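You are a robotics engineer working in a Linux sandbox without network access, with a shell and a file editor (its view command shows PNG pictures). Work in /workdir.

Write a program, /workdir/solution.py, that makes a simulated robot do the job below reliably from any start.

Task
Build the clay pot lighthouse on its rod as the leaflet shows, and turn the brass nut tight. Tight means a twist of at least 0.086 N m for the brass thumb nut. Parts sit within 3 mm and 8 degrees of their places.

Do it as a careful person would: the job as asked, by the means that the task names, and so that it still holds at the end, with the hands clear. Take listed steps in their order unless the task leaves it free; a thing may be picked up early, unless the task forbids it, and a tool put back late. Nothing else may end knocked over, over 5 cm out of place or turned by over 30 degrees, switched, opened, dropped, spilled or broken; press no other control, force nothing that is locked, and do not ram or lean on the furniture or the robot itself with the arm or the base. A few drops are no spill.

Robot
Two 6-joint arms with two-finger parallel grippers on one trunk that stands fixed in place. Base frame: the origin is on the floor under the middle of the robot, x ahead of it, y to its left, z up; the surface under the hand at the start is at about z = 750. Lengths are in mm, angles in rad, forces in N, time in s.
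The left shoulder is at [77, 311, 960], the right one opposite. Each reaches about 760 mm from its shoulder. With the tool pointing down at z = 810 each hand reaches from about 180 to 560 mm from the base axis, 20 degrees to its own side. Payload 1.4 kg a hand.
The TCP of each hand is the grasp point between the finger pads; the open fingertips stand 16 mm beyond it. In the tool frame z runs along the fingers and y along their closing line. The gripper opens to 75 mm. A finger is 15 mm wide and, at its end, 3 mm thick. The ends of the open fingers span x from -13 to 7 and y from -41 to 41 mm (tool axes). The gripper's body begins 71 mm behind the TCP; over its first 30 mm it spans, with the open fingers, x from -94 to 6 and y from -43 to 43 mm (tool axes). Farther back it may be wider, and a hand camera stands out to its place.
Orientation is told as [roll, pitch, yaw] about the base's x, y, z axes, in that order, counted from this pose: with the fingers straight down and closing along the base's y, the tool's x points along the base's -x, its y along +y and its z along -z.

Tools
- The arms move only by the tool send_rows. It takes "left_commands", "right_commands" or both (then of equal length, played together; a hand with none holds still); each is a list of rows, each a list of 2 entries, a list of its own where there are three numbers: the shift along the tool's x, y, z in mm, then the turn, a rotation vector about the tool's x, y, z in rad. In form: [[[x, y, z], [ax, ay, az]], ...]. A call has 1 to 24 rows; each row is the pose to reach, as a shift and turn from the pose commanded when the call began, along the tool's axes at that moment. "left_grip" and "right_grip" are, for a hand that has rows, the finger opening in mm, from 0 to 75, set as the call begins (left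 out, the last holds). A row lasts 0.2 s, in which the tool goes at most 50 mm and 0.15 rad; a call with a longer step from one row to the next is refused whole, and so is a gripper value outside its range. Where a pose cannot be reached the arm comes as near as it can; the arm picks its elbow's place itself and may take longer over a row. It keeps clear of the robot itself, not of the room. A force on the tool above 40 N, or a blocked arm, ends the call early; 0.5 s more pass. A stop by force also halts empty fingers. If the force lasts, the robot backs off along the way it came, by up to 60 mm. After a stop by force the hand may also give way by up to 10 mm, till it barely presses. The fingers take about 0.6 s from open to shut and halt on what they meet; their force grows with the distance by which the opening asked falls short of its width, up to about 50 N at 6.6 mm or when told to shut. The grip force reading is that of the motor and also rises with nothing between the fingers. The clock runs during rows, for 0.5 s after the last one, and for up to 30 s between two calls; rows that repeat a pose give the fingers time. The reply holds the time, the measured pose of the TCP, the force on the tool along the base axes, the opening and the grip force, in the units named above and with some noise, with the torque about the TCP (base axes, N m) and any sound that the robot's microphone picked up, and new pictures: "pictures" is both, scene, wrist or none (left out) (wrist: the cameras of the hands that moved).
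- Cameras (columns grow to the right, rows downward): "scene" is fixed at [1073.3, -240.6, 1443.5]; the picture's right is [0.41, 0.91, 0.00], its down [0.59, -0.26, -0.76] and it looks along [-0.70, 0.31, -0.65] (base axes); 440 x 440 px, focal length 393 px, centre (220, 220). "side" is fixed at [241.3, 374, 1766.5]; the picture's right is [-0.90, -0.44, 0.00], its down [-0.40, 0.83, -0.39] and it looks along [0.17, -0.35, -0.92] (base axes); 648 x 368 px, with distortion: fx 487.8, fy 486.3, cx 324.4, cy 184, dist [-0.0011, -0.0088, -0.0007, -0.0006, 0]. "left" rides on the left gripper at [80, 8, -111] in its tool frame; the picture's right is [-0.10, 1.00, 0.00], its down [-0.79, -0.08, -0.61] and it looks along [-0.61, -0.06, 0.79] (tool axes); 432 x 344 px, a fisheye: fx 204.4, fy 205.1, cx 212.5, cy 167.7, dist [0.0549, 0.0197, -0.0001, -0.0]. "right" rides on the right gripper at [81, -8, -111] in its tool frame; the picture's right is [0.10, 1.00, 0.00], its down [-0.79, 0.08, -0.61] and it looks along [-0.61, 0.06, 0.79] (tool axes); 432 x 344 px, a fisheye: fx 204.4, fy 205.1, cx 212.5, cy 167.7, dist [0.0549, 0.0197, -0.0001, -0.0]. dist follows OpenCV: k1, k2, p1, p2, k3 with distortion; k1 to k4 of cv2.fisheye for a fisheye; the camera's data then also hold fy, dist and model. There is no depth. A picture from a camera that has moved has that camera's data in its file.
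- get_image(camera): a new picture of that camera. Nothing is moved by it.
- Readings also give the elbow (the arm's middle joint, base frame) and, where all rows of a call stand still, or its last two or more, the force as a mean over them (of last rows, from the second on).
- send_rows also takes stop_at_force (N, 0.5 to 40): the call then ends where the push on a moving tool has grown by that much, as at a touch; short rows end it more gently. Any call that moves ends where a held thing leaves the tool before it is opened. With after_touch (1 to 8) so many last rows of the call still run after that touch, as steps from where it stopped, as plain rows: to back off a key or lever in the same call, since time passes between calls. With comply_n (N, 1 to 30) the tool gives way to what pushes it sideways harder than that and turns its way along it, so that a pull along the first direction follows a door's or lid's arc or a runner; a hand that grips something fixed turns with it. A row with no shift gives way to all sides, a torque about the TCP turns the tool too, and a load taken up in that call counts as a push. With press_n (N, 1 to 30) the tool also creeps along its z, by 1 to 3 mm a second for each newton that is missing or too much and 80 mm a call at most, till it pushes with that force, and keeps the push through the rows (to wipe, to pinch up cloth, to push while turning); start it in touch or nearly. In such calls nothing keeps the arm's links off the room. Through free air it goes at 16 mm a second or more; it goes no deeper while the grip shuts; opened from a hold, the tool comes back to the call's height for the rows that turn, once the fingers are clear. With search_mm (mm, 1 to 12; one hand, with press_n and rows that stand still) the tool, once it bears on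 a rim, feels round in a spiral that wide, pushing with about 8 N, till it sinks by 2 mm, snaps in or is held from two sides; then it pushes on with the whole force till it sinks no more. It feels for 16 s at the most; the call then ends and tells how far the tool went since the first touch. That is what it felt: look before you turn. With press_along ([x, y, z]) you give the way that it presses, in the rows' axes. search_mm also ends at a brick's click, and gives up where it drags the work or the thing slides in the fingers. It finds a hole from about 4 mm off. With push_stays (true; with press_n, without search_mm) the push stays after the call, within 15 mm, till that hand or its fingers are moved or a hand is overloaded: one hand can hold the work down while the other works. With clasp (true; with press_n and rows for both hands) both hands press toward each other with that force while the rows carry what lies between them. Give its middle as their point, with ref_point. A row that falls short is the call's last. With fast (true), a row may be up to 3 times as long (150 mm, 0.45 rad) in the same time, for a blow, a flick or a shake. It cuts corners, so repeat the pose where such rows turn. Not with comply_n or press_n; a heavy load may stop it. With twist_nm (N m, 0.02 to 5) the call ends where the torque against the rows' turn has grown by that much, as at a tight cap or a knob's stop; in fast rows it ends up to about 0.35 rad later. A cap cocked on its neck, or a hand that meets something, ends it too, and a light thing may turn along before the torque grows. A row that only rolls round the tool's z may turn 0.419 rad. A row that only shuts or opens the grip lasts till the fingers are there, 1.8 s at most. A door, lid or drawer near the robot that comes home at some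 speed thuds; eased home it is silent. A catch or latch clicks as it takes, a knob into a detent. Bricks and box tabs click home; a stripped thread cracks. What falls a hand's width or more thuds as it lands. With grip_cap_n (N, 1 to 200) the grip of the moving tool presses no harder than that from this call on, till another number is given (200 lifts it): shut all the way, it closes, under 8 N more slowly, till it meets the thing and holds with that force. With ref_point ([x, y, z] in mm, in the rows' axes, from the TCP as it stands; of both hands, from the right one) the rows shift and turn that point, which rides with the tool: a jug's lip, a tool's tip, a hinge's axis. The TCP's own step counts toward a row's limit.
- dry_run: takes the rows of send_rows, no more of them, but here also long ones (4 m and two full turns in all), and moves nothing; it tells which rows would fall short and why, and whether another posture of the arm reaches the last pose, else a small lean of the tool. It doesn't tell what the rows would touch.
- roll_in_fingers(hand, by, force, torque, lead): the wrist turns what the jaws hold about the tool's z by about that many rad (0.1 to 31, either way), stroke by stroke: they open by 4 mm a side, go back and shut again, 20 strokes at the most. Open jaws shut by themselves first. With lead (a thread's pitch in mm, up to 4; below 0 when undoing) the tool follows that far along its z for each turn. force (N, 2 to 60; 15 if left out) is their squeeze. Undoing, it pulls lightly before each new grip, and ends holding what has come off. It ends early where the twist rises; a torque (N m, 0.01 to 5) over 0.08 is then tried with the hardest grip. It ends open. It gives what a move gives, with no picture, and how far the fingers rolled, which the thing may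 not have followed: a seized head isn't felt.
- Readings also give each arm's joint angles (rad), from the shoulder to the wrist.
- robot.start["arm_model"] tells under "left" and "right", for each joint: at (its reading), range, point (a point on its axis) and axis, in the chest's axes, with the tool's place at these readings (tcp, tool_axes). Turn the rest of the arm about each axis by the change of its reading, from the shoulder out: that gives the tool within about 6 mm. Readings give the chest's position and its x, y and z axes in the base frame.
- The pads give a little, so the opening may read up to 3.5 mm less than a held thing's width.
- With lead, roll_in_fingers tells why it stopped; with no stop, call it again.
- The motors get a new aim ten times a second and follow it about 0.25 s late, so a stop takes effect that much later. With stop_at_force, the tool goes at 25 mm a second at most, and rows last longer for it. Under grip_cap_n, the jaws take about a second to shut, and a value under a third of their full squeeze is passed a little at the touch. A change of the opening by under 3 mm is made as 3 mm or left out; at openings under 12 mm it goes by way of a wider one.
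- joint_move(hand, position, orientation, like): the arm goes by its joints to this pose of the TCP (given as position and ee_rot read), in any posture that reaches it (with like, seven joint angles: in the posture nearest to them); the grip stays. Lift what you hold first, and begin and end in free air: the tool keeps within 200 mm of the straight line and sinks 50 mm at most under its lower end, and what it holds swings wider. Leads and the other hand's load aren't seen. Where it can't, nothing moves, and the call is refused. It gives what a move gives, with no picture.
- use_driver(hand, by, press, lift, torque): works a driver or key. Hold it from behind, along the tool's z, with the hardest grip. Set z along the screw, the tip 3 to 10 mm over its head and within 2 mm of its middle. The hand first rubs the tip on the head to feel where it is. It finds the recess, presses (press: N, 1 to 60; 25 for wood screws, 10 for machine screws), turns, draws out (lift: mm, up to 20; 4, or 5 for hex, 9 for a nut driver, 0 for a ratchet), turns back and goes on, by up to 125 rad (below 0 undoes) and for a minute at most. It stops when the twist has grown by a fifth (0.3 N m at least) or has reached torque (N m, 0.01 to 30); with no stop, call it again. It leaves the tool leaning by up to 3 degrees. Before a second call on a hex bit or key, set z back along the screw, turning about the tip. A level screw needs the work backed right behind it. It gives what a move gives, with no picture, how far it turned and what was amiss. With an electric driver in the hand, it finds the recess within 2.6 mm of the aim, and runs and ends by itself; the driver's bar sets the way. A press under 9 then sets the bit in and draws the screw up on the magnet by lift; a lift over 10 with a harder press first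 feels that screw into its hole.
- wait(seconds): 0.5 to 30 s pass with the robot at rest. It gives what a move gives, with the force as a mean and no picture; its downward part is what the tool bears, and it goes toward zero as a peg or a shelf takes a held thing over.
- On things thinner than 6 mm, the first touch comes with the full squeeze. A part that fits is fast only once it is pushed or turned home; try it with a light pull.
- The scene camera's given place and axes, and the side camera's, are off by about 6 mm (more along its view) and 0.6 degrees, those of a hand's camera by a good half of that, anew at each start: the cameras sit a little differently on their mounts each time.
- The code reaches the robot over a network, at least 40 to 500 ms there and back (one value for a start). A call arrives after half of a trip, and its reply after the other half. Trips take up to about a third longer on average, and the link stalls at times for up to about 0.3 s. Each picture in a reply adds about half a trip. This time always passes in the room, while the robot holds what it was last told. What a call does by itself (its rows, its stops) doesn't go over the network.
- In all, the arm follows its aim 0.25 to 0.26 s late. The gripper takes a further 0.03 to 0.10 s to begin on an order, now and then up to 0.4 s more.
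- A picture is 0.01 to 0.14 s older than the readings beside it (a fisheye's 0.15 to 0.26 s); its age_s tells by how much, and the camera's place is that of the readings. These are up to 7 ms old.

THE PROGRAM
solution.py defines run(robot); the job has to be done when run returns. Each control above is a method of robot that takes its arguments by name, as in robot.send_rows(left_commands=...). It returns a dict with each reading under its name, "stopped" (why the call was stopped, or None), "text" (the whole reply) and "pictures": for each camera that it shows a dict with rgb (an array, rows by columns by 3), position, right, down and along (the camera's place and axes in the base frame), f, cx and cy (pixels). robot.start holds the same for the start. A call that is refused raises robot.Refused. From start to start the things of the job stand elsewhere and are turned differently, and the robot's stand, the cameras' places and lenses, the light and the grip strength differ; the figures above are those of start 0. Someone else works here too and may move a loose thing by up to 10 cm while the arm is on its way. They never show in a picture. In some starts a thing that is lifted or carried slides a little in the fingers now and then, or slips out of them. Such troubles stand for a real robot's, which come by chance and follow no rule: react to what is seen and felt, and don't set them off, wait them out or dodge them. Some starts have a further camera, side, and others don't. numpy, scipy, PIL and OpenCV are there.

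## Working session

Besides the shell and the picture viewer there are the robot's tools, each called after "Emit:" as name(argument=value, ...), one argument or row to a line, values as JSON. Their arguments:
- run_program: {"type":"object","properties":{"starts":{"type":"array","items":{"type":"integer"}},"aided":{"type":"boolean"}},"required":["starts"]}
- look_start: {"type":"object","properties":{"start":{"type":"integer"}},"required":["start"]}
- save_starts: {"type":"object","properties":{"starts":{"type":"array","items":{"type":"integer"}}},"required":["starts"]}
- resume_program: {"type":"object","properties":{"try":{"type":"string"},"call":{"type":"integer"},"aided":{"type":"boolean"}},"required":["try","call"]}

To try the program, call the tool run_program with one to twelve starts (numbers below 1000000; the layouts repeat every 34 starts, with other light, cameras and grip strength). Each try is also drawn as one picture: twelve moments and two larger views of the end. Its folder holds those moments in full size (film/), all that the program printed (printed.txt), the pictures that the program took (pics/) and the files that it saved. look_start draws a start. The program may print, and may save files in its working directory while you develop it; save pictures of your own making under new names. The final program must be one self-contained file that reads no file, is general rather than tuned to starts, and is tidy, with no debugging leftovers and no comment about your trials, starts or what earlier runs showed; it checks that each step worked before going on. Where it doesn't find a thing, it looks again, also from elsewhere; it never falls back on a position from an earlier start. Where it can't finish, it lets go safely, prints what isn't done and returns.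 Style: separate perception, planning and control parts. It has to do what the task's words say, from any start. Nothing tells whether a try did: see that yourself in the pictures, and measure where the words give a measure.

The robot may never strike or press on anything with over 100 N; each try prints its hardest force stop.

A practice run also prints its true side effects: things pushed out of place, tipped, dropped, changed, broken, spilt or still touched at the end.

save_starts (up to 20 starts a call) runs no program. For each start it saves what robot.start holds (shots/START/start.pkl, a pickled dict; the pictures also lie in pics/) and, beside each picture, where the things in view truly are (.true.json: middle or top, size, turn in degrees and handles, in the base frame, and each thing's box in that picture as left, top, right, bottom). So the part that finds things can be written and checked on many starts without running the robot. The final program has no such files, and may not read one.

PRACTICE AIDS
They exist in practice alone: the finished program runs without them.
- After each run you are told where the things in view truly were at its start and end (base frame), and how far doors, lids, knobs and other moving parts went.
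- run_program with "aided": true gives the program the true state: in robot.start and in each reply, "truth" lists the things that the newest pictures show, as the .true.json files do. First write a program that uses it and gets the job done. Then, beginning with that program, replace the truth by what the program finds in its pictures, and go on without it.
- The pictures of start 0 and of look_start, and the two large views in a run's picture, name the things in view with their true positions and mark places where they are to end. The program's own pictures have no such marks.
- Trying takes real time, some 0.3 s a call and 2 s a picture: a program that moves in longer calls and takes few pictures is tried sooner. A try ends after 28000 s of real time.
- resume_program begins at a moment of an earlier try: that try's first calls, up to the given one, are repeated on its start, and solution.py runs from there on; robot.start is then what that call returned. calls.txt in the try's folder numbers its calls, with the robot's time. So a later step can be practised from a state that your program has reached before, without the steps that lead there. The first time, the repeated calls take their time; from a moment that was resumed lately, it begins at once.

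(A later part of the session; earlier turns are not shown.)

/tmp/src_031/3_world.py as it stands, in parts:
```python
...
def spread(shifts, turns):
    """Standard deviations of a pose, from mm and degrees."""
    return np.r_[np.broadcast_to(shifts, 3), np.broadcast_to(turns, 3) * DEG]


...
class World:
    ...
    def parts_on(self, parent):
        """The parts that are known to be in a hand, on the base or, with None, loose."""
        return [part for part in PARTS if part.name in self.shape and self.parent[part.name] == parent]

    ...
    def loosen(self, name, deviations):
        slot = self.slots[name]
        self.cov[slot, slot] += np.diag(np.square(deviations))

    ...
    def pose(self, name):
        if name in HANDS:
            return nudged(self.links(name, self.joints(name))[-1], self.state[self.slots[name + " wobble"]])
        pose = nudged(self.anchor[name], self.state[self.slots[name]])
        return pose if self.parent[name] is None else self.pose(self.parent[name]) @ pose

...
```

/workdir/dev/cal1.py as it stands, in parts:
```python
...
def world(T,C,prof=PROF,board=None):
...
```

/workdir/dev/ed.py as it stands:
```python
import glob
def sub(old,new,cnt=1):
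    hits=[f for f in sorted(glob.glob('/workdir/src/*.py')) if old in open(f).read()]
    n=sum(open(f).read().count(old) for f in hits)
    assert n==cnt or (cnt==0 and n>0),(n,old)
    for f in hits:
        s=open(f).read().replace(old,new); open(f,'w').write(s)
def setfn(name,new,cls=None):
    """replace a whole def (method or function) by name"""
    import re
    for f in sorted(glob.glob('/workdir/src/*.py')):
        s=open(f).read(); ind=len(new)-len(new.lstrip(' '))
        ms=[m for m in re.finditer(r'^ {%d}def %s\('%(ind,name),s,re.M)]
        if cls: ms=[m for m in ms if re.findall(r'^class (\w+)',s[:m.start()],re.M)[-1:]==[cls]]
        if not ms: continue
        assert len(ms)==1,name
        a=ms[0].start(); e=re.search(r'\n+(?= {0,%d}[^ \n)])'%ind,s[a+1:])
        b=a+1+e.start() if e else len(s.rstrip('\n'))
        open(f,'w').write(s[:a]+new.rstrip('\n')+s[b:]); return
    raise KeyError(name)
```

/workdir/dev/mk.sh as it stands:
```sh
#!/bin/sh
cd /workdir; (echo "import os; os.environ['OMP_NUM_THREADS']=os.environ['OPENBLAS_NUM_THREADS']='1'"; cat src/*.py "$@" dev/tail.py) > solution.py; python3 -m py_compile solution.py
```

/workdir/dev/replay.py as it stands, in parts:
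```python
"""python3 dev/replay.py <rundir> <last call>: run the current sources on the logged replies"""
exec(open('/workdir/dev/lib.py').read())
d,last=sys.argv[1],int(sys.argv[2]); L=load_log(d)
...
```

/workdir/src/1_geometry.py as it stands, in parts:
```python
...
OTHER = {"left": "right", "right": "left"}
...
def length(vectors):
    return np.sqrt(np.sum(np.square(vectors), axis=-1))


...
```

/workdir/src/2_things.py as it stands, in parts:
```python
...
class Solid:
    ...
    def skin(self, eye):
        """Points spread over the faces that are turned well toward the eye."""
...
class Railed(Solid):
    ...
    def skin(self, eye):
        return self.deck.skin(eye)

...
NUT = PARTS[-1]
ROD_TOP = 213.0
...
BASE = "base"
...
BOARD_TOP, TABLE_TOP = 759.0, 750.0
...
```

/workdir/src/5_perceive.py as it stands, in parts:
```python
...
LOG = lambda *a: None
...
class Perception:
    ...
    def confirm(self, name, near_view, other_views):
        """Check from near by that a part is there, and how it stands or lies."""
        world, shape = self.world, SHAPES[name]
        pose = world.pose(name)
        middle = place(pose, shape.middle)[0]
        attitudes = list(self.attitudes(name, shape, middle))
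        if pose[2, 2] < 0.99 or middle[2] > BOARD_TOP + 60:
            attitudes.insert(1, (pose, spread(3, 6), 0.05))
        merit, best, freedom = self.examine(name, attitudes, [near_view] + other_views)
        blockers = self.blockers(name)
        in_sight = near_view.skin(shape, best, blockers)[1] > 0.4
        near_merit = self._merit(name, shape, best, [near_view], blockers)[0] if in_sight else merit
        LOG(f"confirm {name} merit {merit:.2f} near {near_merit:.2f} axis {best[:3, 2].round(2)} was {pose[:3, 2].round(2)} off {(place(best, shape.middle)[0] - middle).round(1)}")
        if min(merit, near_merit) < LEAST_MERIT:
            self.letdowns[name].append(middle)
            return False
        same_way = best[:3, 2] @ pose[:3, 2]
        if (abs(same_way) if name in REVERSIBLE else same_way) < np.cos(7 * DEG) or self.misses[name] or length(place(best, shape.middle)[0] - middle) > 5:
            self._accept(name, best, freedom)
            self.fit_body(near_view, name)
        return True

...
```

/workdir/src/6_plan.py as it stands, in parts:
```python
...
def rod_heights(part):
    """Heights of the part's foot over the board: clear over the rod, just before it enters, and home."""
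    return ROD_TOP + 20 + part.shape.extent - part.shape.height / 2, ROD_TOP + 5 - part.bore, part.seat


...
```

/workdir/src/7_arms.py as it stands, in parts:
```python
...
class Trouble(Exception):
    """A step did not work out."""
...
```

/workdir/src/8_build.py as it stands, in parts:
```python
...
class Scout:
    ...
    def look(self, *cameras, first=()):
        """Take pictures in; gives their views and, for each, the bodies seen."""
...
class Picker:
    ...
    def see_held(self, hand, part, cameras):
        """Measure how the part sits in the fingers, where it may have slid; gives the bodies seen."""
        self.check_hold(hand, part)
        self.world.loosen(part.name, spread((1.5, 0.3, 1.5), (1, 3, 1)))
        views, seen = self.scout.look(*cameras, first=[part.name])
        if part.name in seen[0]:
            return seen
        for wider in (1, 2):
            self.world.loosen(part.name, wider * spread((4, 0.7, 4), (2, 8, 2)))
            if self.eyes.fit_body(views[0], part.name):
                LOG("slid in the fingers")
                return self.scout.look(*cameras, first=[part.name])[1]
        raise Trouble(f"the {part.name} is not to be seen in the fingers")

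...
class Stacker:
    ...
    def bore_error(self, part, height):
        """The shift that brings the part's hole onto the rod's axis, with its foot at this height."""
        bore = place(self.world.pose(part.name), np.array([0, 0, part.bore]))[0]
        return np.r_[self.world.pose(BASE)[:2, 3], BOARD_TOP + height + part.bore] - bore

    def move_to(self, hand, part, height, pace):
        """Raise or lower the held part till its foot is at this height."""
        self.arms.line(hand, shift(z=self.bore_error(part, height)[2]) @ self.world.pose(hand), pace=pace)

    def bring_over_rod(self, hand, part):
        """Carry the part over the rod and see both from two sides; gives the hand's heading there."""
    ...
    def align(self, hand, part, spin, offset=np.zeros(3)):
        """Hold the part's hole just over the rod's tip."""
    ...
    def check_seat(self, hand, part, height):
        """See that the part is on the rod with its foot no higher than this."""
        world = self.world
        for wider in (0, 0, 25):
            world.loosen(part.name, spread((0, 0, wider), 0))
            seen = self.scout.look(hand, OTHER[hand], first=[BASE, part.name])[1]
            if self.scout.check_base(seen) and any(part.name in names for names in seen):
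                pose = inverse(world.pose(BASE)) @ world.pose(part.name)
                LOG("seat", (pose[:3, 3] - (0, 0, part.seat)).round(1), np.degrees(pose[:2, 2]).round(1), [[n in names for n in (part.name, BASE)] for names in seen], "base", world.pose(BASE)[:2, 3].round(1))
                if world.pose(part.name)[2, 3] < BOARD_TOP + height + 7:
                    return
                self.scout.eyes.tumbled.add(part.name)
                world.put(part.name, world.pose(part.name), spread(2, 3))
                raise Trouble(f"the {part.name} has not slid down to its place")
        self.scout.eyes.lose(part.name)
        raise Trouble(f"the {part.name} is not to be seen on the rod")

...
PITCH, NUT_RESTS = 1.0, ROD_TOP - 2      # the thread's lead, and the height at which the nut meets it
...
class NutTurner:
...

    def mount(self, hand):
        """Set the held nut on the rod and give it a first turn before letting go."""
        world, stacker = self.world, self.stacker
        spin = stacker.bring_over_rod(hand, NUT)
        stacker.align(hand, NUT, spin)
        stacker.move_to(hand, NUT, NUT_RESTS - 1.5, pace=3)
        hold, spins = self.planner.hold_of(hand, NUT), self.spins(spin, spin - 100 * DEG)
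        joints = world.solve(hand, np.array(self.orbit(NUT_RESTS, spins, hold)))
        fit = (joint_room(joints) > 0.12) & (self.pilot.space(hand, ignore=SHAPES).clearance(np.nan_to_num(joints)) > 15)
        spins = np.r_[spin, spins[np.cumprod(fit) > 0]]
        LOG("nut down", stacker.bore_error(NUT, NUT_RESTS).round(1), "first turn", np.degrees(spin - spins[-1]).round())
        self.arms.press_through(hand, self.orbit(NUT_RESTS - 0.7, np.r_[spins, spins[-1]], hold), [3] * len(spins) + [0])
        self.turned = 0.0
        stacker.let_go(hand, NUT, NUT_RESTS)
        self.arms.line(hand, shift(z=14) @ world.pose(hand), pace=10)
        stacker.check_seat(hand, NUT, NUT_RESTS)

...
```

```bash
cd /workdir && ls runs | tail -12; grep -n "" runs/036_start119/trace.txt | tail -60 | cut -c1-260
```

```text
035_start113
035_start114
035_start116
035_start117
036_start118
036_start119
036_start122
036_start124
036_start125
036_start126
036_start130
036_start131
119:314/513 align [ 0.4 -1.5  0.4] sd [0.51 0.53 0.48] [[True, False], [True, True]] tilt [-0.4 -0.2]
120:316/518 past 12.2 [0.7, -0.4, -0.3]
121:318/518 seen past [ 1.2  0.1 12.5]
122:319/521 lowered [-1.   1.5 -1.7] short 1.5 [-1.9, 0.5, 2.4]
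123:323/524 seat [-0.4 -0.9  0.9] [-0.5  0.5] [[True, True], [True, True]] base [548.7 213. ]
124:323/524 grasp brass thumb nut right lean 88 cost 10.4 open 50 relay False at [ 441. -272.  767.] z [ 0.1 -0.7 -0.7]
125:326/530 confirm brass thumb nut merit 0.93 near 0.96 axis [ 0.05 -0.63  0.77] was [ 0.08 -0.69  0.72] off [ 0.5 -3.4 -1. ]
126:328/534 at grasp [ 2.1 -0.1 -7.1] True
127:330/539 width 22.3 error [ 0.1  2.  -0.5]
128:338/555 over rod [1.  0.5 4.2] hold [-1.05 -0.09 -0.54  0.01  0.03  0.  ] [['brass'], ['base']]
129:342/559 align [ 0.9 -0.5  0.3] sd [1.15 1.96 1.44] [[True, False], [False, True]] tilt [-0.3  1.1]
130:347/567 nut down [-1.3 -0.9 -6.8] first turn 12.0
131:356/572 seat [ -2.3   0.2 -31.6] [-0.8  0.2] [[True, False], [True, True]] base [548.4 211.5]
132:356/572 sweep left [ 53. -75.]
133:363/587 regrip [-0.5  1.4 -2.6] nut [ -2.2  -0.2 172.6] [[False, True], [True, False]] base [548.1 212.5]
134:379/600 TROUBLE the brass thumb nut is not to be seen on the rod
135:382/600 offers [('brass thu', [np.float64(0.17), np.float64(0.06), np.float64(0.77), np.float64(0.07), np.float64(0.41), np.float64(0.1), np.float64(0.43), np.float64(0.32)])]
136:382/600 found {'brass thumb nut': [[-0.0, 0.0, 1.0], [656.6, 75.4, 750.0]]}
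137:382/600 grasp brass thumb nut left lean 40 cost 13.5 open 39 relay False at [651.  75. 768.] z [ 0.6  0.1 -0.8]
138:386/617 confirm brass thumb nut merit 0.96 near 0.98 axis [ 0. -0.  1.] was [ 0. -0.  1.] off [ 1.1 -0.1 -0.2]
139:388/620 at grasp [ 0.3  2.3 -6.4] True
140:392/627 width 22.0 error [-0.  -0.7  0.9]
141:398/637 over rod [-0.   0.3  2. ] hold [ 0.05 -0.11 -1.3   0.   -0.02 -0.  ] [['brass'], ['base', 'brass']]
142:401/640 align [ 0.9 -0.5  1.3] sd [1.47 1.05 0.7 ] [[True, False], [False, True]] tilt [ 1.5 -0.4]
143:406/649 nut down [-2.1  0.7 -2.2] first turn 75.0
144:411/656 seat [-0.2 -1.   6.9] [-0.3 -1.5] [[True, False], [True, True]] base [547.2 212.3]
145:411/656 sweep left [ 53. -75.]
146:418/668 regrip [ 0.   1.  -0.8] nut [ -0.3  -0.6 212.2] [[True, True], [True, False]] base [547.4 213. ]
147:423/682 regrip [0.5 0.9 0.1] nut [ -0.3  -0.6 211.8] [[True, True], [True, False]] base [547.6 213. ]
148:428/697 regrip [0.7 1.2 1.3] nut [ -0.1  -0.6 211.7] [[True, True], [True, False]] base [547.5 213.2]
149:434/713 regrip [ 0.7  1.7 -1. ] nut [  0.1  -0.6 211.4] [[True, True], [True, False]] base [548.  213.8]
150:440/730 regrip [0.1 0.7 0.5] nut [  0.1  -0.6 211.1] [[True, True], [True, False]] base [547.8 212.8]
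151:445/745 regrip [ 0.9  1.6 -1.9] nut [  0.2  -0.6 210.7] [[True, True], [True, False]] base [548.  213.2]
152:453/763 regrip [-0.1  0.9 -1.2] nut [  0.3  -0.6 210.4] [[True, True], [True, False]] base [548.2 213.1]
153:458/778 regrip [-0.8  2.4 -0.9] nut [  0.3  -0.6 210. ] [[True, True], [True, False]] base [548.2 213.3]
154:465/796 regrip [ 0.7  1.7 -1.2] nut [  0.4  -0.6 209.7] [[True, True], [True, False]] base [548.1 213.1]
155:471/812 regrip [-0.4  2.  -3.4] nut [  0.5  -0.6 209.2] [[True, True], [True, False]] base [548.2 213.5]
156:478/829 regrip [-0.4  3.3 -0.5] nut [  0.4  -0.7 208.9] [[True, True], [True, False]] base [548.5 213.3]
157:485/846 regrip [0.4 1.7 1.1] nut [  0.6  -0.5 208.7] [[True, True], [True, False]] base [549.2 213.4]
158:492/864 regrip [-0.7  2.5 -4.9] nut [  0.7  -0.5 208.3] [[True, True], [True, False]] base [549.1 213.5]
159:500/883 regrip [1.2 3.1 0.5] nut [  0.7  -0.5 208.1] [[True, True], [True, False]] base [549.5 213.6]
160:506/899 regrip [0.4 0.8 0.1] nut [  0.7  -0.4 207.8] [[True, True], [True, False]] base [549.7 213.4]
161:511/914 regrip [-1.6  0.5  2.6] nut [  0.6  -0.4 207.4] [[True, True], [True, False]] base [549.2 212.8]
162:518/931 regrip [-0.1  1.2  1.3] nut [  0.7  -0.2 207.1] [[True, True], [True, False]] base [549.3 212.4]
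163:526/955 free [[0.06, -0.01, 0.04, 0.05], [0.06, 0.05, -0.01, 0.0]]
164:529/959 regrip [-2.3  1.2  1.2] nut [  0.7  -0.3 206.7] [[False, True], [True, False]] base [547.  212.6]
165:537/973 twist [0.08 0.26] 14.2
166:538/975 twist [0.07 0.12] 14.9
167:539/977 twist [-0.05  0.19] 13.6
168:540/979 twist [0.   0.14] 13.5
169:544/985 regrip [-0.4  0.6 -0.1] nut [  0.7  -0.4 206.5] [[False, True], [True, False]] base [546.7 212.1]
170:547/992 twist [0.06 0.13] 13.8
171:548/994 twist [0.16 0.12] 14.2
172:549/996 twist [0.01 0.2 ] 13.0
173:550/998 twist [0.2 0.3] 12.1
174:554/1005 regrip [1.9 2.2 3.7] nut [  0.7  -0.5 206.5] [[True, True], [True, False]] base [548.  213.1]
175:558/1013 twist [0.14 0.26] 12.0
176:559/1015 twist [0.21 0.38] 14.0
177:560/1017 twist [0.42 0.37] 12.1
178:564/1027 real 2050 cpu 48
```

```bash
cd /workdir && grep -h "nut down" runs/03[0-6]*/trace.txt | cut -c1-120 | head -80; grep -h "grasp brass" runs/03[0-6]*/trace.txt | cut -c1-140 | head -80
```

```text
308/420 nut down [-1.5  1.3 -3.1] first turn 75.0
337/448 nut down [-2.1  1.2 -2.6] first turn 75.0
341/482 nut down [-1.9  0.9 -2.9] first turn 75.0
655/740 nut down [-0.5 -1.3 -3.2] first turn 44.0
341/451 nut down [-0.8  1.1 -2.8] first turn 37.0
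349/476 nut down [-0.5 -1.3 -2.6] first turn 19.0
423/588 nut down [-1.6  0.2 -3.1] first turn 69.0
352/436 nut down [-1.9 -2.4 -2.6] first turn 44.0
322/419 nut down [-0.9 -0.1 -2.6] first turn 38.0
307/349 nut down [ 0.9  0.1 -3.4] first turn 31.0
340/412 nut down [-0.4 -0.6 -2.8] first turn 38.0
317/380 nut down [-1.9  0.5 -3.1] first turn 69.0
325/411 nut down [-0.2  1.3 -2.3] first turn 69.0
674/760 nut down [-1.7 -0.6 -2.6] first turn 31.0
364/492 nut down [-3.3  0.5 -2.9] first turn 69.0
375/535 nut down [-1.4  1.7 -3. ] first turn 69.0
321/484 nut down [-0.7 -0.2 -3.4] first turn 31.0
347/567 nut down [-1.3 -0.9 -6.8] first turn 12.0
406/649 nut down [-2.1  0.7 -2.2] first turn 75.0
320/416 nut down [-0.7 -0.  -2.3] first turn 44.0
440/495 nut down [-0.6 -0.1 -3.3] first turn 75.0
343/443 nut down [ 1.2  1.1 -3.1] first turn 31.0
356/413 nut down [-0.9 -1.2 -1.7] first turn 38.0
364/441 nut down [-1.7  2.2 -3.6] first turn 81.0
100/150 grasp brass thumb nut right lean 36 cost 9.2 open 50 relay True at [ 448. -275.  770.] z [-0.   0.2 -1. ]
103/157 grasp brass thumb nut right lean 144 cost 34.5 open 50 relay True at [ 448. -268.  767.] z [-0.1  0.4 -0.9]
124/188 grasp brass thumb nut left lean 48 cost 11.8 open 50 relay False at [ 367. -205.  777.] z [-0.3 -0.6 -0.8]
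129/198 grasp brass thumb nut left lean 36 cost 1.7 open 50 relay False at [ 360. -214.  778.] z [ 0.3 -0.5 -0.8]
159/370 grasp brass thumb nut right lean 72 cost 10.3 open 50 relay False at [ 328. -197.  776.] z [ 0.1 -0.3 -1. ]
162/375 grasp brass thumb nut right lean 36 cost 0.3 open 50 relay False at [ 329. -204.  778.] z [ 0.4  0.4 -0.8]
285/389 grasp brass thumb nut left lean 36 cost 0.1 open 50 relay False at [266. -93. 780.] z [ 0.2 -0.6 -0.8]
315/418 grasp brass thumb nut left lean 36 cost 0.5 open 50 relay False at [435. 294. 779.] z [ 0.6 -0.  -0.8]
311/439 grasp brass thumb nut left lean 40 cost 1.1 open 50 relay False at [378.  17. 780.] z [ 0.5 -0.5 -0.8]
617/690 grasp brass thumb nut left lean 40 cost 0.5 open 50 relay False at [ 226. -265.  780.] z [ 0.  -0.6 -0.8]
625/696 grasp brass thumb nut left lean 40 cost 0.5 open 50 relay False at [ 241. -198.  778.] z [ 0.2 -0.6 -0.8]
632/709 grasp brass thumb nut right lean 36 cost 0.9 open 50 relay False at [ 241. -197.  779.] z [ 0.1  0.6 -0.8]
320/422 grasp brass thumb nut right lean 36 cost 1.1 open 50 relay False at [ 230. -400.  780.] z [ 0.  -0.6 -0.8]
313/406 grasp brass thumb nut left lean 144 cost 29.9 open 50 relay True at [627.  58. 776.] z [ 0.6  0.1 -0.8]
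327/444 grasp brass thumb nut right lean 48 cost 4.4 open 50 relay False at [631.  56. 777.] z [ 0.6  0.4 -0.7]
400/552 grasp brass thumb nut left lean 40 cost 1.5 open 50 relay False at [ 280. -183.  780.] z [ 0.2 -0.6 -0.8]
329/406 grasp brass thumb nut right lean 36 cost 0.0 open 50 relay False at [355. 172. 780.] z [ 0.3  0.5 -0.8]
293/380 grasp brass thumb nut right lean 36 cost 0.0 open 50 relay False at [410. -43. 780.] z [ 0.5  0.4 -0.8]
280/315 grasp brass thumb nut right lean 36 cost 0.0 open 50 relay False at [257.   8. 780.] z [ 0.2  0.5 -0.8]
315/379 grasp brass thumb nut right lean 36 cost 0.0 open 50 relay False at [261. 235. 780.] z [ 0.2  0.6 -0.8]
295/351 grasp brass thumb nut left lean 36 cost 1.0 open 50 relay False at [333.  64. 780.] z [ 0.5 -0.4 -0.8]
303/377 grasp brass thumb nut left lean 44 cost 3.4 open 50 relay False at [ 212. -136.  779.] z [-0.6 -0.3 -0.7]
648/728 grasp brass thumb nut right lean 36 cost 0.0 open 50 relay False at [275. 169. 780.] z [ 0.2  0.5 -0.8]
342/457 grasp brass thumb nut left lean 44 cost 1.8 open 50 relay False at [ 421. -252.  779.] z [ 0.3 -0.6 -0.7]
357/507 grasp brass thumb nut left lean 40 cost 1.0 open 50 relay False at [447. 235. 780.] z [ 0.6 -0.1 -0.8]
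292/441 grasp brass thumb nut right lean 48 cost 10.1 open 50 relay False at [275. 228. 770.] z [-0.5  0.5 -0.7]
323/524 grasp brass thumb nut right lean 88 cost 10.4 open 50 relay False at [ 441. -272.  767.] z [ 0.1 -0.7 -0.7]
382/600 grasp brass thumb nut left lean 40 cost 13.5 open 39 relay False at [651.  75. 768.] z [ 0.6  0.1 -0.8]
299/385 grasp brass thumb nut right lean 36 cost 0.0 open 50 relay False at [570.  19. 780.] z [ 0.5  0.4 -0.8]
409/430 grasp brass thumb nut left lean 120 cost 27.3 open 50 relay True at [636.  83. 769.] z [ 0.7 -0.  -0.8]
413/469 grasp brass thumb nut left lean 80 cost 11.5 open 50 relay False at [639.  83. 771.] z [ 0.6 -0.  -0.8]
316/408 grasp brass thumb nut right lean 36 cost 0.0 open 50 relay False at [ 344. -186.  781.] z [ 0.5  0.2 -0.8]
326/377 grasp brass thumb nut left lean 72 cost 13.1 open 50 relay False at [326. 141. 768.] z [-0.  -0.3 -0.9]
329/382 grasp brass thumb nut right lean 36 cost 0.3 open 50 relay False at [326. 133. 769.] z [ 0.5  0.4 -0.8]
333/403 grasp brass thumb nut left lean 36 cost 0.0 open 50 relay False at [288.  19. 781.] z [ 0.4 -0.5 -0.8]
```

```bash
cd /workdir && cat dev/hard.py; cat dev/replay.py; cat > /tmp/e1.py <<'EOF'
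import sys; sys.path.insert(0,'/workdir/dev')
from ed import *
sub('''        self.world.loosen(part.name, spread((1.5, 0.3, 1.5), (1, 3, 1)))
        views, seen = self.scout.look(*cameras, first=[part.name])
''','''        self.world.loosen(part.name, spread((1.5, 0.3, 1.5), (1, 3, 1)))
        first = [part.name] + [below.name for below in self.world.parts_on(BASE) if below.seat > ROD_TOP - 60]
        views, seen = self.scout.look(*cameras, first=first)
''')
sub('''                return self.scout.look(*cameras, first=[part.name])[1]''','''                return self.scout.look(*cameras, first=first)[1]''')
sub('''                if world.pose(part.name)[2, 3] < BOARD_TOP + height + 7:
                    return
''','''                foot = world.pose(part.name)[2, 3] - BOARD_TOP
                if foot < part.seat - 8:       # this is a look-alike farther down
                    break
                if foot < height + 7:
                    return
''')
EOF
python3 /tmp/e1.py; grep -h " seat " runs/03[4-6]*/trace.txt | awk '{gsub(/[\[\]]/," "); print $5}' | sort -n | awk '{a[NR]=$1} END{print NR; for(i=1;i<=6;i++) print a[i]; for(i=NR-30;i<=NR;i++) printf "%s ",a[i]}'
```

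```text
def _build(self):
    """dev: only the awkward parts, threaded and put back"""
    w = self.world; self.scout.survey(); pl = self.pilot.planner
    LOG('survey', {p.name[:9]: (w.middle(p).round().tolist(), round(np.degrees(np.arccos(w.pose(p.name)[2, 2])))) if p.name in w.shape else None for p in PARTS if p.name not in w.shape or w.pose(p.name)[2, 2] < .995 or w.pose(p.name)[2, 3] < 755})
    for part in PARTS:
        if part.name in w.shape:
            g = pl.direct(part, w.pose(part.name))
            if g and g.cost < 5.5 and w.pose(part.name)[2, 2] > .995 and w.pose(part.name)[2, 3] > 755: continue
        for _ in range(6):
            try:
                self.picker.empty_hands()
                if part.name not in w.shape: self.scout.find(part.name); continue
                g = self.picker.pick(part)
                if not g: continue
                if g.set_down is not None: self.picker.set_down(g); continue
                spin = self.stacker.bring_over_rod(g.hand, part)
                if part is NUT: self.stacker.align(g.hand, part, spin)
                else: self.stacker.thread(g.hand, part, spin)
                LOG('OK', part.name); self.picker.empty_hands(); break
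            except Trouble as t: LOG('TROUBLE', t)
Builder.build = _build
"""python3 dev/replay.py <rundir> <last call>: run the current sources on the logged replies"""
exec(open('/workdir/dev/lib.py').read())
d,last=sys.argv[1],int(sys.argv[2]); L=load_log(d)
class Done(BaseException): pass
class Fake:
    class Refused(Exception): pass
    start=L[0][2]; k=0; moved=L[0][2]
    def send_rows(s,**a):
        hand=[k for k in a if k.endswith('_commands')][0]
        n=s.k+1
        if L[n][0]=='send_rows' and hand in L[n][1]: s.k=n; s.moved=L[n][2]
        if s.k>=last: raise Done
        return s.moved
    def get_image(s,camera):
        for n in range(s.k+1,s.k+8):
            if L[n][0]=='get_image' and L[n][1]['camera']==camera:
                if any(L[m][0]=='send_rows' for m in range(s.k+1,n)): print('  (skipped moves %d..%d)'%(s.k+1,n))
                s.k=n
                if s.k>=last: raise Done
                return L[n][2]
        print('  (no picture of',camera,'at',s.k,')'); raise Done
robot=Fake()
def LOG(*a): print(robot.k,*a)
b=Builder(robot)
try: b.build()
except Done: pass
w=b.world; per=b.scout.eyes
if len(sys.argv)>3: exec(open(sys.argv[3]).read())
140
-31.6
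-2.
-1.7
-1.2
-0.9
-0.9
1.1 1.2 1.2 1.4 1.6 1.6 1.6 1.6 1.6 1.6 1.7 1.7 1.7 1.7 1.9 2.1 6.8 6.9 6.9 7. 7.1 7.2 7.2 7.3 7.3 7.4 7.5 7.5 7.6 7.7 7.7 
```

```bash
cd /workdir && cat > /tmp/e2.py <<'EOF'
import sys; sys.path.insert(0,'/workdir/dev')
from ed import *
sub('''            self.letdowns[name].append(middle)
''','''            self.letdowns[name] += [middle] * in_sight
''')
sub('''        in_sight = near_view.skin(shape, best, blockers)[1] > 0.4
''','''        in_sight = bool(near_view.skin(shape, best, blockers)[1] > 0.4)
''')
sub('''    def mount(self, hand):
        """Set the held nut on the rod and give it a first turn before letting go."""
        world, stacker = self.world, self.stacker
        spin = stacker.bring_over_rod(hand, NUT)
        stacker.align(hand, NUT, spin)
        stacker.move_to(hand, NUT, NUT_RESTS - 1.5, pace=3)
''','''    def _set_on(self, hand, spin):
        """Lower the held nut till the pictures show it on the rod's tip."""
        stacker = self.stacker
        for _ in range(3):
            stacker.align(hand, NUT, spin)
            stacker.move_to(hand, NUT, NUT_RESTS - 1.5, pace=3)
            LOG("nut felt", stacker.bore_error(NUT, NUT_RESTS).round(1))
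            stacker.picker.see_held(hand, NUT, (hand, OTHER[hand]))
            miss = stacker.bore_error(NUT, NUT_RESTS)
            LOG("nut seen", miss.round(1))
            if length(miss[:2]) < 3 and miss[2] > -4.5:
                return
            stacker.move_to(hand, NUT, rod_heights(NUT)[1] + 3, pace=8)
        raise Trouble("the nut does not come onto the rod's tip")

    def mount(self, hand):
        """Set the held nut on the rod and give it a first turn before letting go."""
        world, stacker = self.world, self.stacker
        spin = stacker.bring_over_rod(hand, NUT)
        self._set_on(hand, spin)
''')
EOF
python3 /tmp/e2.py; sh dev/mk.sh; cp -r src dev/vers/src_037
```

```text
(no output)
```

Emit:
run_program(
  starts=[119,125,132,133,135,128,136,143],
)

```text
start 119: the program ran to its end; ended at 887 s after 557 calls; force stops 0; side effects: none; picture: runs/037_start119/film.png
truly, at the start (base frame, mm): lighthouse base middle [546.0, 216.0, 866.0], turned -7.0 degrees; large pot middle [366.0, 283.0, 789.0], turned -86.0 degrees; long spacer middle [378.0, 91.0, 779.0], turned 84.0 degrees; medium pot middle [486.0, -177.0, 784.0], turned 163.0 degrees; short spacer middle [634.0, -181.0, 775.0], turned 98.0 degrees; small pot middle [456.0, 432.0, 779.0], turned 84.0 degrees; railed gallery middle [603.0, 2.0, 767.0], turned 20.0 degrees; lantern middle [330.0, 47.0, 772.0], turned 156.0 degrees; lantern roof middle [438.0, -43.0, 768.0], turned -139.0 degrees; brass thumb nut middle [441.0, -269.0, 762.0], turned 7.0 degrees; green project board middle [450.0, 93.0, 754.0], turned -85.0 degrees
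truly, at the end (base frame, mm): lighthouse base middle [543.0, 218.0, 866.0], turned -7.0 degrees; large pot middle [542.0, 218.0, 805.0], turned -116.0 degrees; long spacer middle [543.0, 219.0, 855.0], turned 31.0 degrees; medium pot middle [542.0, 219.0, 855.0], turned 171.0 degrees; short spacer middle [544.0, 218.0, 896.0], turned 28.0 degrees; small pot middle [543.0, 218.0, 895.0], turned 2.0 degrees; railed gallery middle [544.0, 218.0, 923.0], turned -3.0 degrees; lantern middle [543.0, 218.0, 933.0], turned 142.0 degrees; lantern roof middle [543.0, 219.0, 955.0], turned -144.0 degrees; brass thumb nut middle [375.0, -43.0, 768.0], turned -47.0 degrees; statice sprig middle [591.0, 549.0, 793.0], turned 180.0 degrees; seed head middle [606.0, 546.0, 794.0], turned 180.0 degrees; straw flower middle [620.0, 554.0, 799.0], turned 180.0 degrees; bunny tail middle [604.0, 573.0, 799.0], turned 180.0 degrees; cotton boll middle [598.0, 587.0, 791.0], turned 180.0 degrees; dried flower pot middle [613.0, 562.0, 770.0], turned 180.0 degrees
side camera left out
Not done: the fingers did not close on the brass thumb nut as they should. Not on the rod: brass thumb nut. The nut is not tight.

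start 125: the program ran to its end; ended at 723 s after 523 calls; force stops 0; side effects: none; picture: runs/037_start125/film.png
truly, at the start (base frame, mm): lighthouse base middle [439.0, 27.0, 866.0], turned 38.0 degrees; large pot middle [468.0, 244.0, 789.0], turned -47.0 degrees; long spacer middle [295.0, 134.0, 779.0], turned -32.0 degrees; medium pot middle [284.0, -45.0, 784.0], turned 3.0 degrees; short spacer middle [526.0, -256.0, 775.0], turned -139.0 degrees; small pot middle [331.0, 350.0, 777.0], turned -130.0 degrees; railed gallery middle [249.0, -168.0, 767.0], turned 42.0 degrees; lantern middle [217.0, 68.0, 763.0], turned 90.0 degrees; lantern roof middle [425.0, -304.0, 768.0], turned 165.0 degrees; brass thumb nut middle [570.0, -169.0, 768.0], turned -174.0 degrees; green project board middle [415.0, -10.0, 754.0], turned -90.0 degrees; statice sprig middle [541.0, 449.0, 793.0], turned 180.0 degrees; small cotton boll middle [537.0, 459.0, 788.0], turned 180.0 degrees; bunny tail middle [554.0, 473.0, 799.0], turned 180.0 degrees; seed head middle [556.0, 446.0, 794.0], turned 180.0 degrees; cotton boll middle [548.0, 487.0, 791.0], turned 180.0 degrees
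truly, at the end (base frame, mm): lighthouse base middle [449.0, 26.0, 866.0], turned -75.0 degrees; large pot middle [449.0, 26.0, 805.0], turned -152.0 degrees; long spacer middle [449.0, 26.0, 855.0], turned -156.0 degrees; medium pot middle [449.0, 26.0, 855.0], turned -156.0 degrees; short spacer middle [449.0, 26.0, 895.0], turned 160.0 degrees; small pot middle [449.0, 26.0, 895.0], turned -40.0 degrees; railed gallery middle [449.0, 26.0, 922.0], turned -71.0 degrees; lantern middle [449.0, 26.0, 932.0], turned -142.0 degrees; lantern roof middle [449.0, 26.0, 954.0], turned 110.0 degrees; brass thumb nut middle [449.0, 26.0, 972.0], turned -88.0 degrees; statice sprig middle [541.0, 449.0, 793.0], turned 180.0 degrees; small cotton boll middle [537.0, 459.0, 788.0], turned 180.0 degrees; seed head middle [556.0, 446.0, 794.0], turned 180.0 degrees; bunny tail middle [554.0, 473.0, 799.0], turned 180.0 degrees; straw flower middle [570.0, 454.0, 799.0], turned 180.0 degrees; grey marker cap middle [593.0, 514.0, 845.0], turned -116.0 degrees
The lighthouse is built and its nut is tight.

start 132: the program ran to its end; ended at 871 s after 549 calls; force stops 0; side effects: none; picture: runs/037_start132/film.png
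truly, at the start (base frame, mm): lighthouse base middle [557.0, 268.0, 866.0], turned 19.0 degrees; large pot middle [428.0, 183.0, 789.0], turned 5.0 degrees; long spacer middle [445.0, 80.0, 779.0], turned -94.0 degrees; medium pot middle [457.0, -167.0, 784.0], turned 53.0 degrees; short spacer middle [471.0, -371.0, 760.0], turned -179.0 degrees; small pot middle [242.0, 131.0, 779.0], turned 7.0 degrees; railed gallery middle [378.0, -287.0, 767.0], turned -166.0 degrees; lantern middle [420.0, 7.0, 772.0], turned -70.0 degrees; lantern roof middle [575.0, 125.0, 768.0], turned -169.0 degrees; brass thumb nut middle [247.0, -167.0, 768.0], turned 168.0 degrees; green project board middle [410.0, 1.0, 754.0], turned -89.0 degrees; small cotton boll middle [537.0, 459.0, 788.0], turned 180.0 degrees; statice sprig middle [541.0, 449.0, 793.0], turned 180.0 degrees; bunny tail middle [554.0, 473.0, 799.0], turned 180.0 degrees; cotton boll middle [548.0, 487.0, 791.0], turned 180.0 degrees; seed head middle [556.0, 446.0, 794.0], turned 180.0 degrees
truly, at the end (base frame, mm): lighthouse base middle [567.0, 273.0, 866.0], turned -160.0 degrees; large pot middle [568.0, 272.0, 805.0], turned 156.0 degrees; medium pot middle [568.0, 272.0, 855.0], turned -114.0 degrees; small pot middle [567.0, 272.0, 895.0], turned -151.0 degrees; railed gallery middle [568.0, 272.0, 922.0], turned 8.0 degrees; lantern middle [568.0, 272.0, 932.0], turned 93.0 degrees; lantern roof middle [567.0, 272.0, 954.0], turned -73.0 degrees; brass thumb nut middle [567.0, 273.0, 972.0], turned -121.0 degrees; statice sprig middle [541.0, 449.0, 793.0], turned 180.0 degrees; small cotton boll middle [537.0, 459.0, 788.0], turned 180.0 degrees; seed head middle [556.0, 446.0, 794.0],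 turned 180.0 degrees; bunny tail middle [554.0, 473.0, 799.0], turned 180.0 degrees; straw flower middle [570.0, 454.0, 799.0], turned 180.0 degrees; grey marker cap middle [593.0, 514.0, 845.0], turned -116.0 degrees; cotton boll middle [548.0, 487.0, 791.0], turned 180.0 degrees; mint marker cap middle [607.0, 498.0, 842.0], turned -126.0 degrees
The lighthouse is built and its nut is tight.

start 133: the program ran to its end; ended at 753 s after 538 calls; force stops 0; side effects: none; picture: runs/037_start133/film.png
truly, at the start (base frame, mm): lighthouse base middle [359.0, 116.0, 866.0], turned -103.0 degrees; large pot middle [478.0, 264.0, 789.0], turned -11.0 degrees; long spacer middle [311.0, 456.0, 770.0], turned 43.0 degrees; medium pot middle [445.0, -126.0, 784.0], turned 129.0 degrees; short spacer middle [484.0, -225.0, 775.0], turned -138.0 degrees; small pot middle [331.0, 250.0, 779.0], turned 11.0 degrees; railed gallery middle [521.0, 22.0, 767.0], turned 25.0 degrees; lantern middle [605.0, 4.0, 766.0], turned -86.0 degrees; lantern roof middle [278.0, -106.0, 768.0], turned -91.0 degrees; brass thumb nut middle [252.0, 88.0, 768.0], turned -170.0 degrees; green project board middle [415.0, 90.0, 754.0], turned -90.0 degrees; pot lighthouse leaflet middle [715.0, 50.0, 883.0], turned -90.0 degrees; statice sprig middle [541.0, 549.0, 793.0], turned 180.0 degrees; seed head middle [556.0, 546.0, 794.0], turned 180.0 degrees; small cotton boll middle [537.0, 559.0, 788.0], turned 180.0 degrees
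truly, at the end (base frame, mm): lighthouse base middle [369.0, 119.0, 866.0], turned 52.0 degrees; large pot middle [369.0, 119.0, 805.0], turned 104.0 degrees; long spacer middle [369.0, 120.0, 855.0], turned 156.0 degrees; medium pot middle [369.0, 120.0, 855.0], turned -42.0 degrees; short spacer middle [369.0, 119.0, 895.0], turned 64.0 degrees; small pot middle [370.0, 120.0, 895.0], turned 159.0 degrees; railed gallery middle [369.0, 119.0, 922.0], turned -165.0 degrees; lantern middle [369.0, 119.0, 932.0], turned 63.0 degrees; lantern roof middle [369.0, 119.0, 954.0], turned -40.0 degrees; brass thumb nut middle [369.0, 119.0, 972.0], turned 144.0 degrees; statice sprig middle [541.0, 549.0, 793.0], turned 180.0 degrees; seed head middle [556.0, 546.0, 794.0], turned 180.0 degrees; small cotton boll middle [537.0, 559.0, 788.0], turned 180.0 degrees; straw flower middle [570.0, 554.0, 799.0], turned 180.0 degrees; bunny tail middle [554.0, 573.0, 799.0], turned 180.0 degrees; cotton boll middle [548.0, 587.0, 791.0], turned 180.0 degrees
side camera left out
The lighthouse is built and its nut is tight.

start 135: the program ran to its end; ended at 906 s after 536 calls; force stops 0; side effects: none; picture: runs/037_start135/film.png
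truly, at the start (base frame, mm): lighthouse base middle [496.0, 31.0, 866.0], turned -16.0 degrees; large pot middle [303.0, 50.0, 789.0], turned 94.0 degrees; long spacer middle [381.0, 292.0, 779.0], turned 134.0 degrees; medium pot middle [482.0, -377.0, 782.0], turned -56.0 degrees; short spacer middle [568.0, -145.0, 775.0], turned 171.0 degrees; small pot middle [304.0, 226.0, 779.0], turned -166.0 degrees; railed gallery middle [322.0, -304.0, 767.0], turned -15.0 degrees; lantern middle [382.0, 364.0, 763.0], turned 0.0 degrees; lantern roof middle [409.0, -132.0, 768.0], turned -18.0 degrees; brass thumb nut middle [296.0, -89.0, 768.0], turned -9.0 degrees; green project board middle [417.0, -16.0, 754.0], turned -90.0 degrees; pot lighthouse leaflet middle [713.0, -110.0, 883.0], turned -90.0 degrees
truly, at the end (base frame, mm): lighthouse base middle [500.0, 34.0, 866.0], turned -144.0 degrees; large pot middle [499.0, 34.0, 805.0], turned -27.0 degrees; medium pot middle [499.0, 34.0, 855.0], turned -74.0 degrees; small pot middle [499.0, 34.0, 895.0], turned 65.0 degrees; railed gallery middle [499.0, 34.0, 923.0], turned -54.0 degrees; lantern middle [499.0, 34.0, 933.0], turned 42.0 degrees; lantern roof middle [499.0, 34.0, 955.0], turned -161.0 degrees; brass thumb nut middle [500.0, 34.0, 973.0], turned -43.0 degrees; statice sprig middle [541.0, 449.0, 793.0], turned 180.0 degrees; small cotton boll middle [537.0, 459.0, 788.0], turned 180.0 degrees; seed head middle [556.0, 446.0, 794.0], turned 180.0 degrees; bunny tail middle [554.0, 473.0, 799.0], turned 180.0 degrees; straw flower middle [570.0, 454.0, 799.0], turned 180.0 degrees; grey marker cap middle [593.0, 514.0, 845.0], turned -116.0 degrees; cotton boll middle [548.0, 487.0, 791.0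], turned 180.0 degrees; mint marker cap middle [607.0, 498.0, 842.0], turned -126.0 degrees
The lighthouse is built and its nut is tight.

start 128: the program ran to its end; ended at 801 s after 535 calls; force stops 0; side effects: none; picture: runs/037_start128/film.png
truly, at the start (base frame, mm): lighthouse base middle [473.0, 64.0, 866.0], turned -167.0 degrees; large pot middle [543.0, 283.0, 789.0], turned -96.0 degrees; long spacer middle [539.0, 351.0, 779.0], turned -51.0 degrees; medium pot middle [457.0, -260.0, 784.0], turned -53.0 degrees; short spacer middle [343.0, -144.0, 775.0], turned -119.0 degrees; small pot middle [346.0, 332.0, 779.0], turned -153.0 degrees; railed gallery middle [300.0, -14.0, 767.0], turned -100.0 degrees; lantern middle [292.0, 240.0, 772.0], turned 99.0 degrees; lantern roof middle [549.0, -68.0, 768.0], turned -91.0 degrees; brass thumb nut middle [354.0, 151.0, 768.0], turned -125.0 degrees; green project board middle [418.0, 9.0, 754.0], turned -90.0 degrees; pot lighthouse leaflet middle [715.0, -50.0, 883.0], turned -90.0 degrees
truly, at the end (base frame, mm): lighthouse base middle [472.0, 61.0, 866.0], turned 39.0 degrees; large pot middle [472.0, 61.0, 805.0], turned 20.0 degrees; medium pot middle [471.0, 61.0, 855.0], turned 164.0 degrees; small pot middle [471.0, 61.0, 895.0], turned -11.0 degrees; railed gallery middle [471.0, 61.0, 922.0], turned 85.0 degrees; lantern middle [471.0, 60.0, 932.0], turned -60.0 degrees; lantern roof middle [472.0, 61.0, 954.0], turned 62.0 degrees; brass thumb nut middle [472.0, 61.0, 972.0], turned -106.0 degrees; statice sprig middle [541.0, 449.0, 793.0], turned 180.0 degrees; small cotton boll middle [537.0, 459.0, 788.0], turned 180.0 degrees; seed head middle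 [556.0, 446.0, 794.0], turned 180.0 degrees; bunny tail middle [554.0, 473.0, 799.0], turned 180.0 degrees; straw flower middle [570.0, 454.0, 799.0], turned 180.0 degrees; grey marker cap middle [593.0, 514.0, 845.0], turned -116.0 degrees; cotton boll middle [548.0, 487.0, 791.0], turned 180.0 degrees; mint marker cap middle [607.0, 498.0, 842.0], turned -126.0 degrees
The lighthouse is built and its nut is tight.

start 136: the program ran to its end; ended at 742 s after 553 calls; force stops 0; side effects: none; picture: runs/037_start136/film.png
truly, at the start (base frame, mm): lighthouse base middle [514.0, 94.0, 866.0], turned -32.0 degrees; large pot middle [589.0, 361.0, 789.0], turned 76.0 degrees; long spacer middle [634.0, 123.0, 779.0], turned 124.0 degrees; medium pot middle [547.0, -175.0, 784.0], turned 99.0 degrees; short spacer middle [407.0, 58.0, 775.0], turned 25.0 degrees; small pot middle [451.0, 334.0, 779.0], turned -132.0 degrees; railed gallery middle [411.0, -284.0, 767.0], turned -71.0 degrees; lantern middle [488.0, 270.0, 772.0], turned 125.0 degrees; lantern roof middle [485.0, -71.0, 768.0], turned -19.0 degrees; brass thumb nut middle [434.0, 223.0, 768.0], turned 143.0 degrees; green project board middle [465.0, 40.0, 754.0], turned -90.0 degrees; statice sprig middle [591.0, 499.0, 793.0], turned 180.0 degrees; bunny tail middle [604.0, 523.0, 799.0], turned 180.0 degrees; seed head middle [606.0, 496.0, 794.0], turned 180.0 degrees; cotton boll middle [598.0, 537.0, 791.0], turned 180.0 degrees; straw flower middle [620.0, 504.0, 799.0], turned 180.0 degrees
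truly, at the end (base frame, mm): lighthouse base middle [528.0, 88.0, 866.0], turned -173.0 degrees; large pot middle [528.0, 88.0, 805.0], turned -133.0 degrees; long spacer middle [528.0, 88.0, 855.0], turned -34.0 degrees; medium pot middle [528.0, 88.0, 855.0], turned -46.0 degrees; short spacer middle [528.0, 88.0, 895.0], turned -151.0 degrees; small pot middle [528.0, 88.0, 895.0], turned 6.0 degrees; railed gallery middle [528.0, 88.0, 922.0], turned -166.0 degrees; lantern middle [528.0, 88.0, 932.0], turned -76.0 degrees; lantern roof middle [528.0, 88.0, 954.0], turned 117.0 degrees; brass thumb nut middle [528.0, 88.0, 972.0], turned 174.0 degrees; statice sprig middle [591.0, 499.0, 793.0], turned 180.0 degrees; small cotton boll middle [587.0, 509.0, 788.0], turned 180.0 degrees; seed head middle [606.0, 496.0, 794.0], turned 180.0 degrees; bunny tail middle [604.0, 523.0, 799.0], turned 180.0 degrees; straw flower middle [620.0, 504.0, 799.0], turned 180.0 degrees; cotton boll middle [598.0, 537.0, 791.0], turned 180.0 degrees
side camera left out
The lighthouse is built and its nut is tight.

start 143: the program ran to its end; ended at 1009 s after 556 calls; force stops 0; side effects: none; picture: runs/037_start143/film.png
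truly, at the start (base frame, mm): lighthouse base middle [380.0, 175.0, 866.0], turned -78.0 degrees; large pot middle [512.0, 280.0, 789.0], turned -72.0 degrees; long spacer middle [330.0, 31.0, 779.0], turned -73.0 degrees; medium pot middle [578.0, 74.0, 784.0], turned -150.0 degrees; short spacer middle [638.0, -7.0, 775.0], turned -78.0 degrees; small pot middle [399.0, -18.0, 779.0], turned -136.0 degrees; railed gallery middle [364.0, -196.0, 767.0], turned -26.0 degrees; lantern middle [345.0, 352.0, 772.0], turned 138.0 degrees; lantern roof middle [317.0, -102.0, 768.0], turned -148.0 degrees; brass thumb nut middle [537.0, -154.0, 768.0], turned 110.0 degrees; green project board middle [474.0, 36.0, 754.0], turned -89.0 degrees
truly, at the end (base frame, mm): lighthouse base middle [392.0, 188.0, 866.0], turned 153.0 degrees; large pot middle [393.0, 188.0, 805.0], turned 76.0 degrees; medium pot middle [392.0, 188.0, 855.0], turned 11.0 degrees; small pot middle [392.0, 188.0, 895.0], turned 37.0 degrees; railed gallery middle [392.0, 188.0, 922.0], turned 164.0 degrees; lantern middle [392.0, 188.0, 932.0], turned -157.0 degrees; lantern roof middle [392.0, 188.0, 954.0], turned 153.0 degrees; brass thumb nut middle [392.0, 188.0, 972.0], turned 152.0 degrees; statice sprig middle [591.0, 499.0, 793.0], turned 180.0 degrees; small cotton boll middle [587.0, 509.0, 788.0], turned 180.0 degrees; seed head middle [606.0, 496.0, 794.0], turned 180.0 degrees; straw flower middle [620.0, 504.0, 799.0], turned 180.0 degrees; bunny tail middle [604.0, 523.0, 799.0], turned 180.0 degrees; cotton boll middle [598.0, 537.0, 791.0], turned 180.0 degrees; grey marker cap middle [643.0, 564.0, 845.0], turned -116.0 degrees; mint marker cap middle [657.0, 548.0,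 842.0], turned -126.0 degrees
The lighthouse is built and its nut is tight.
```

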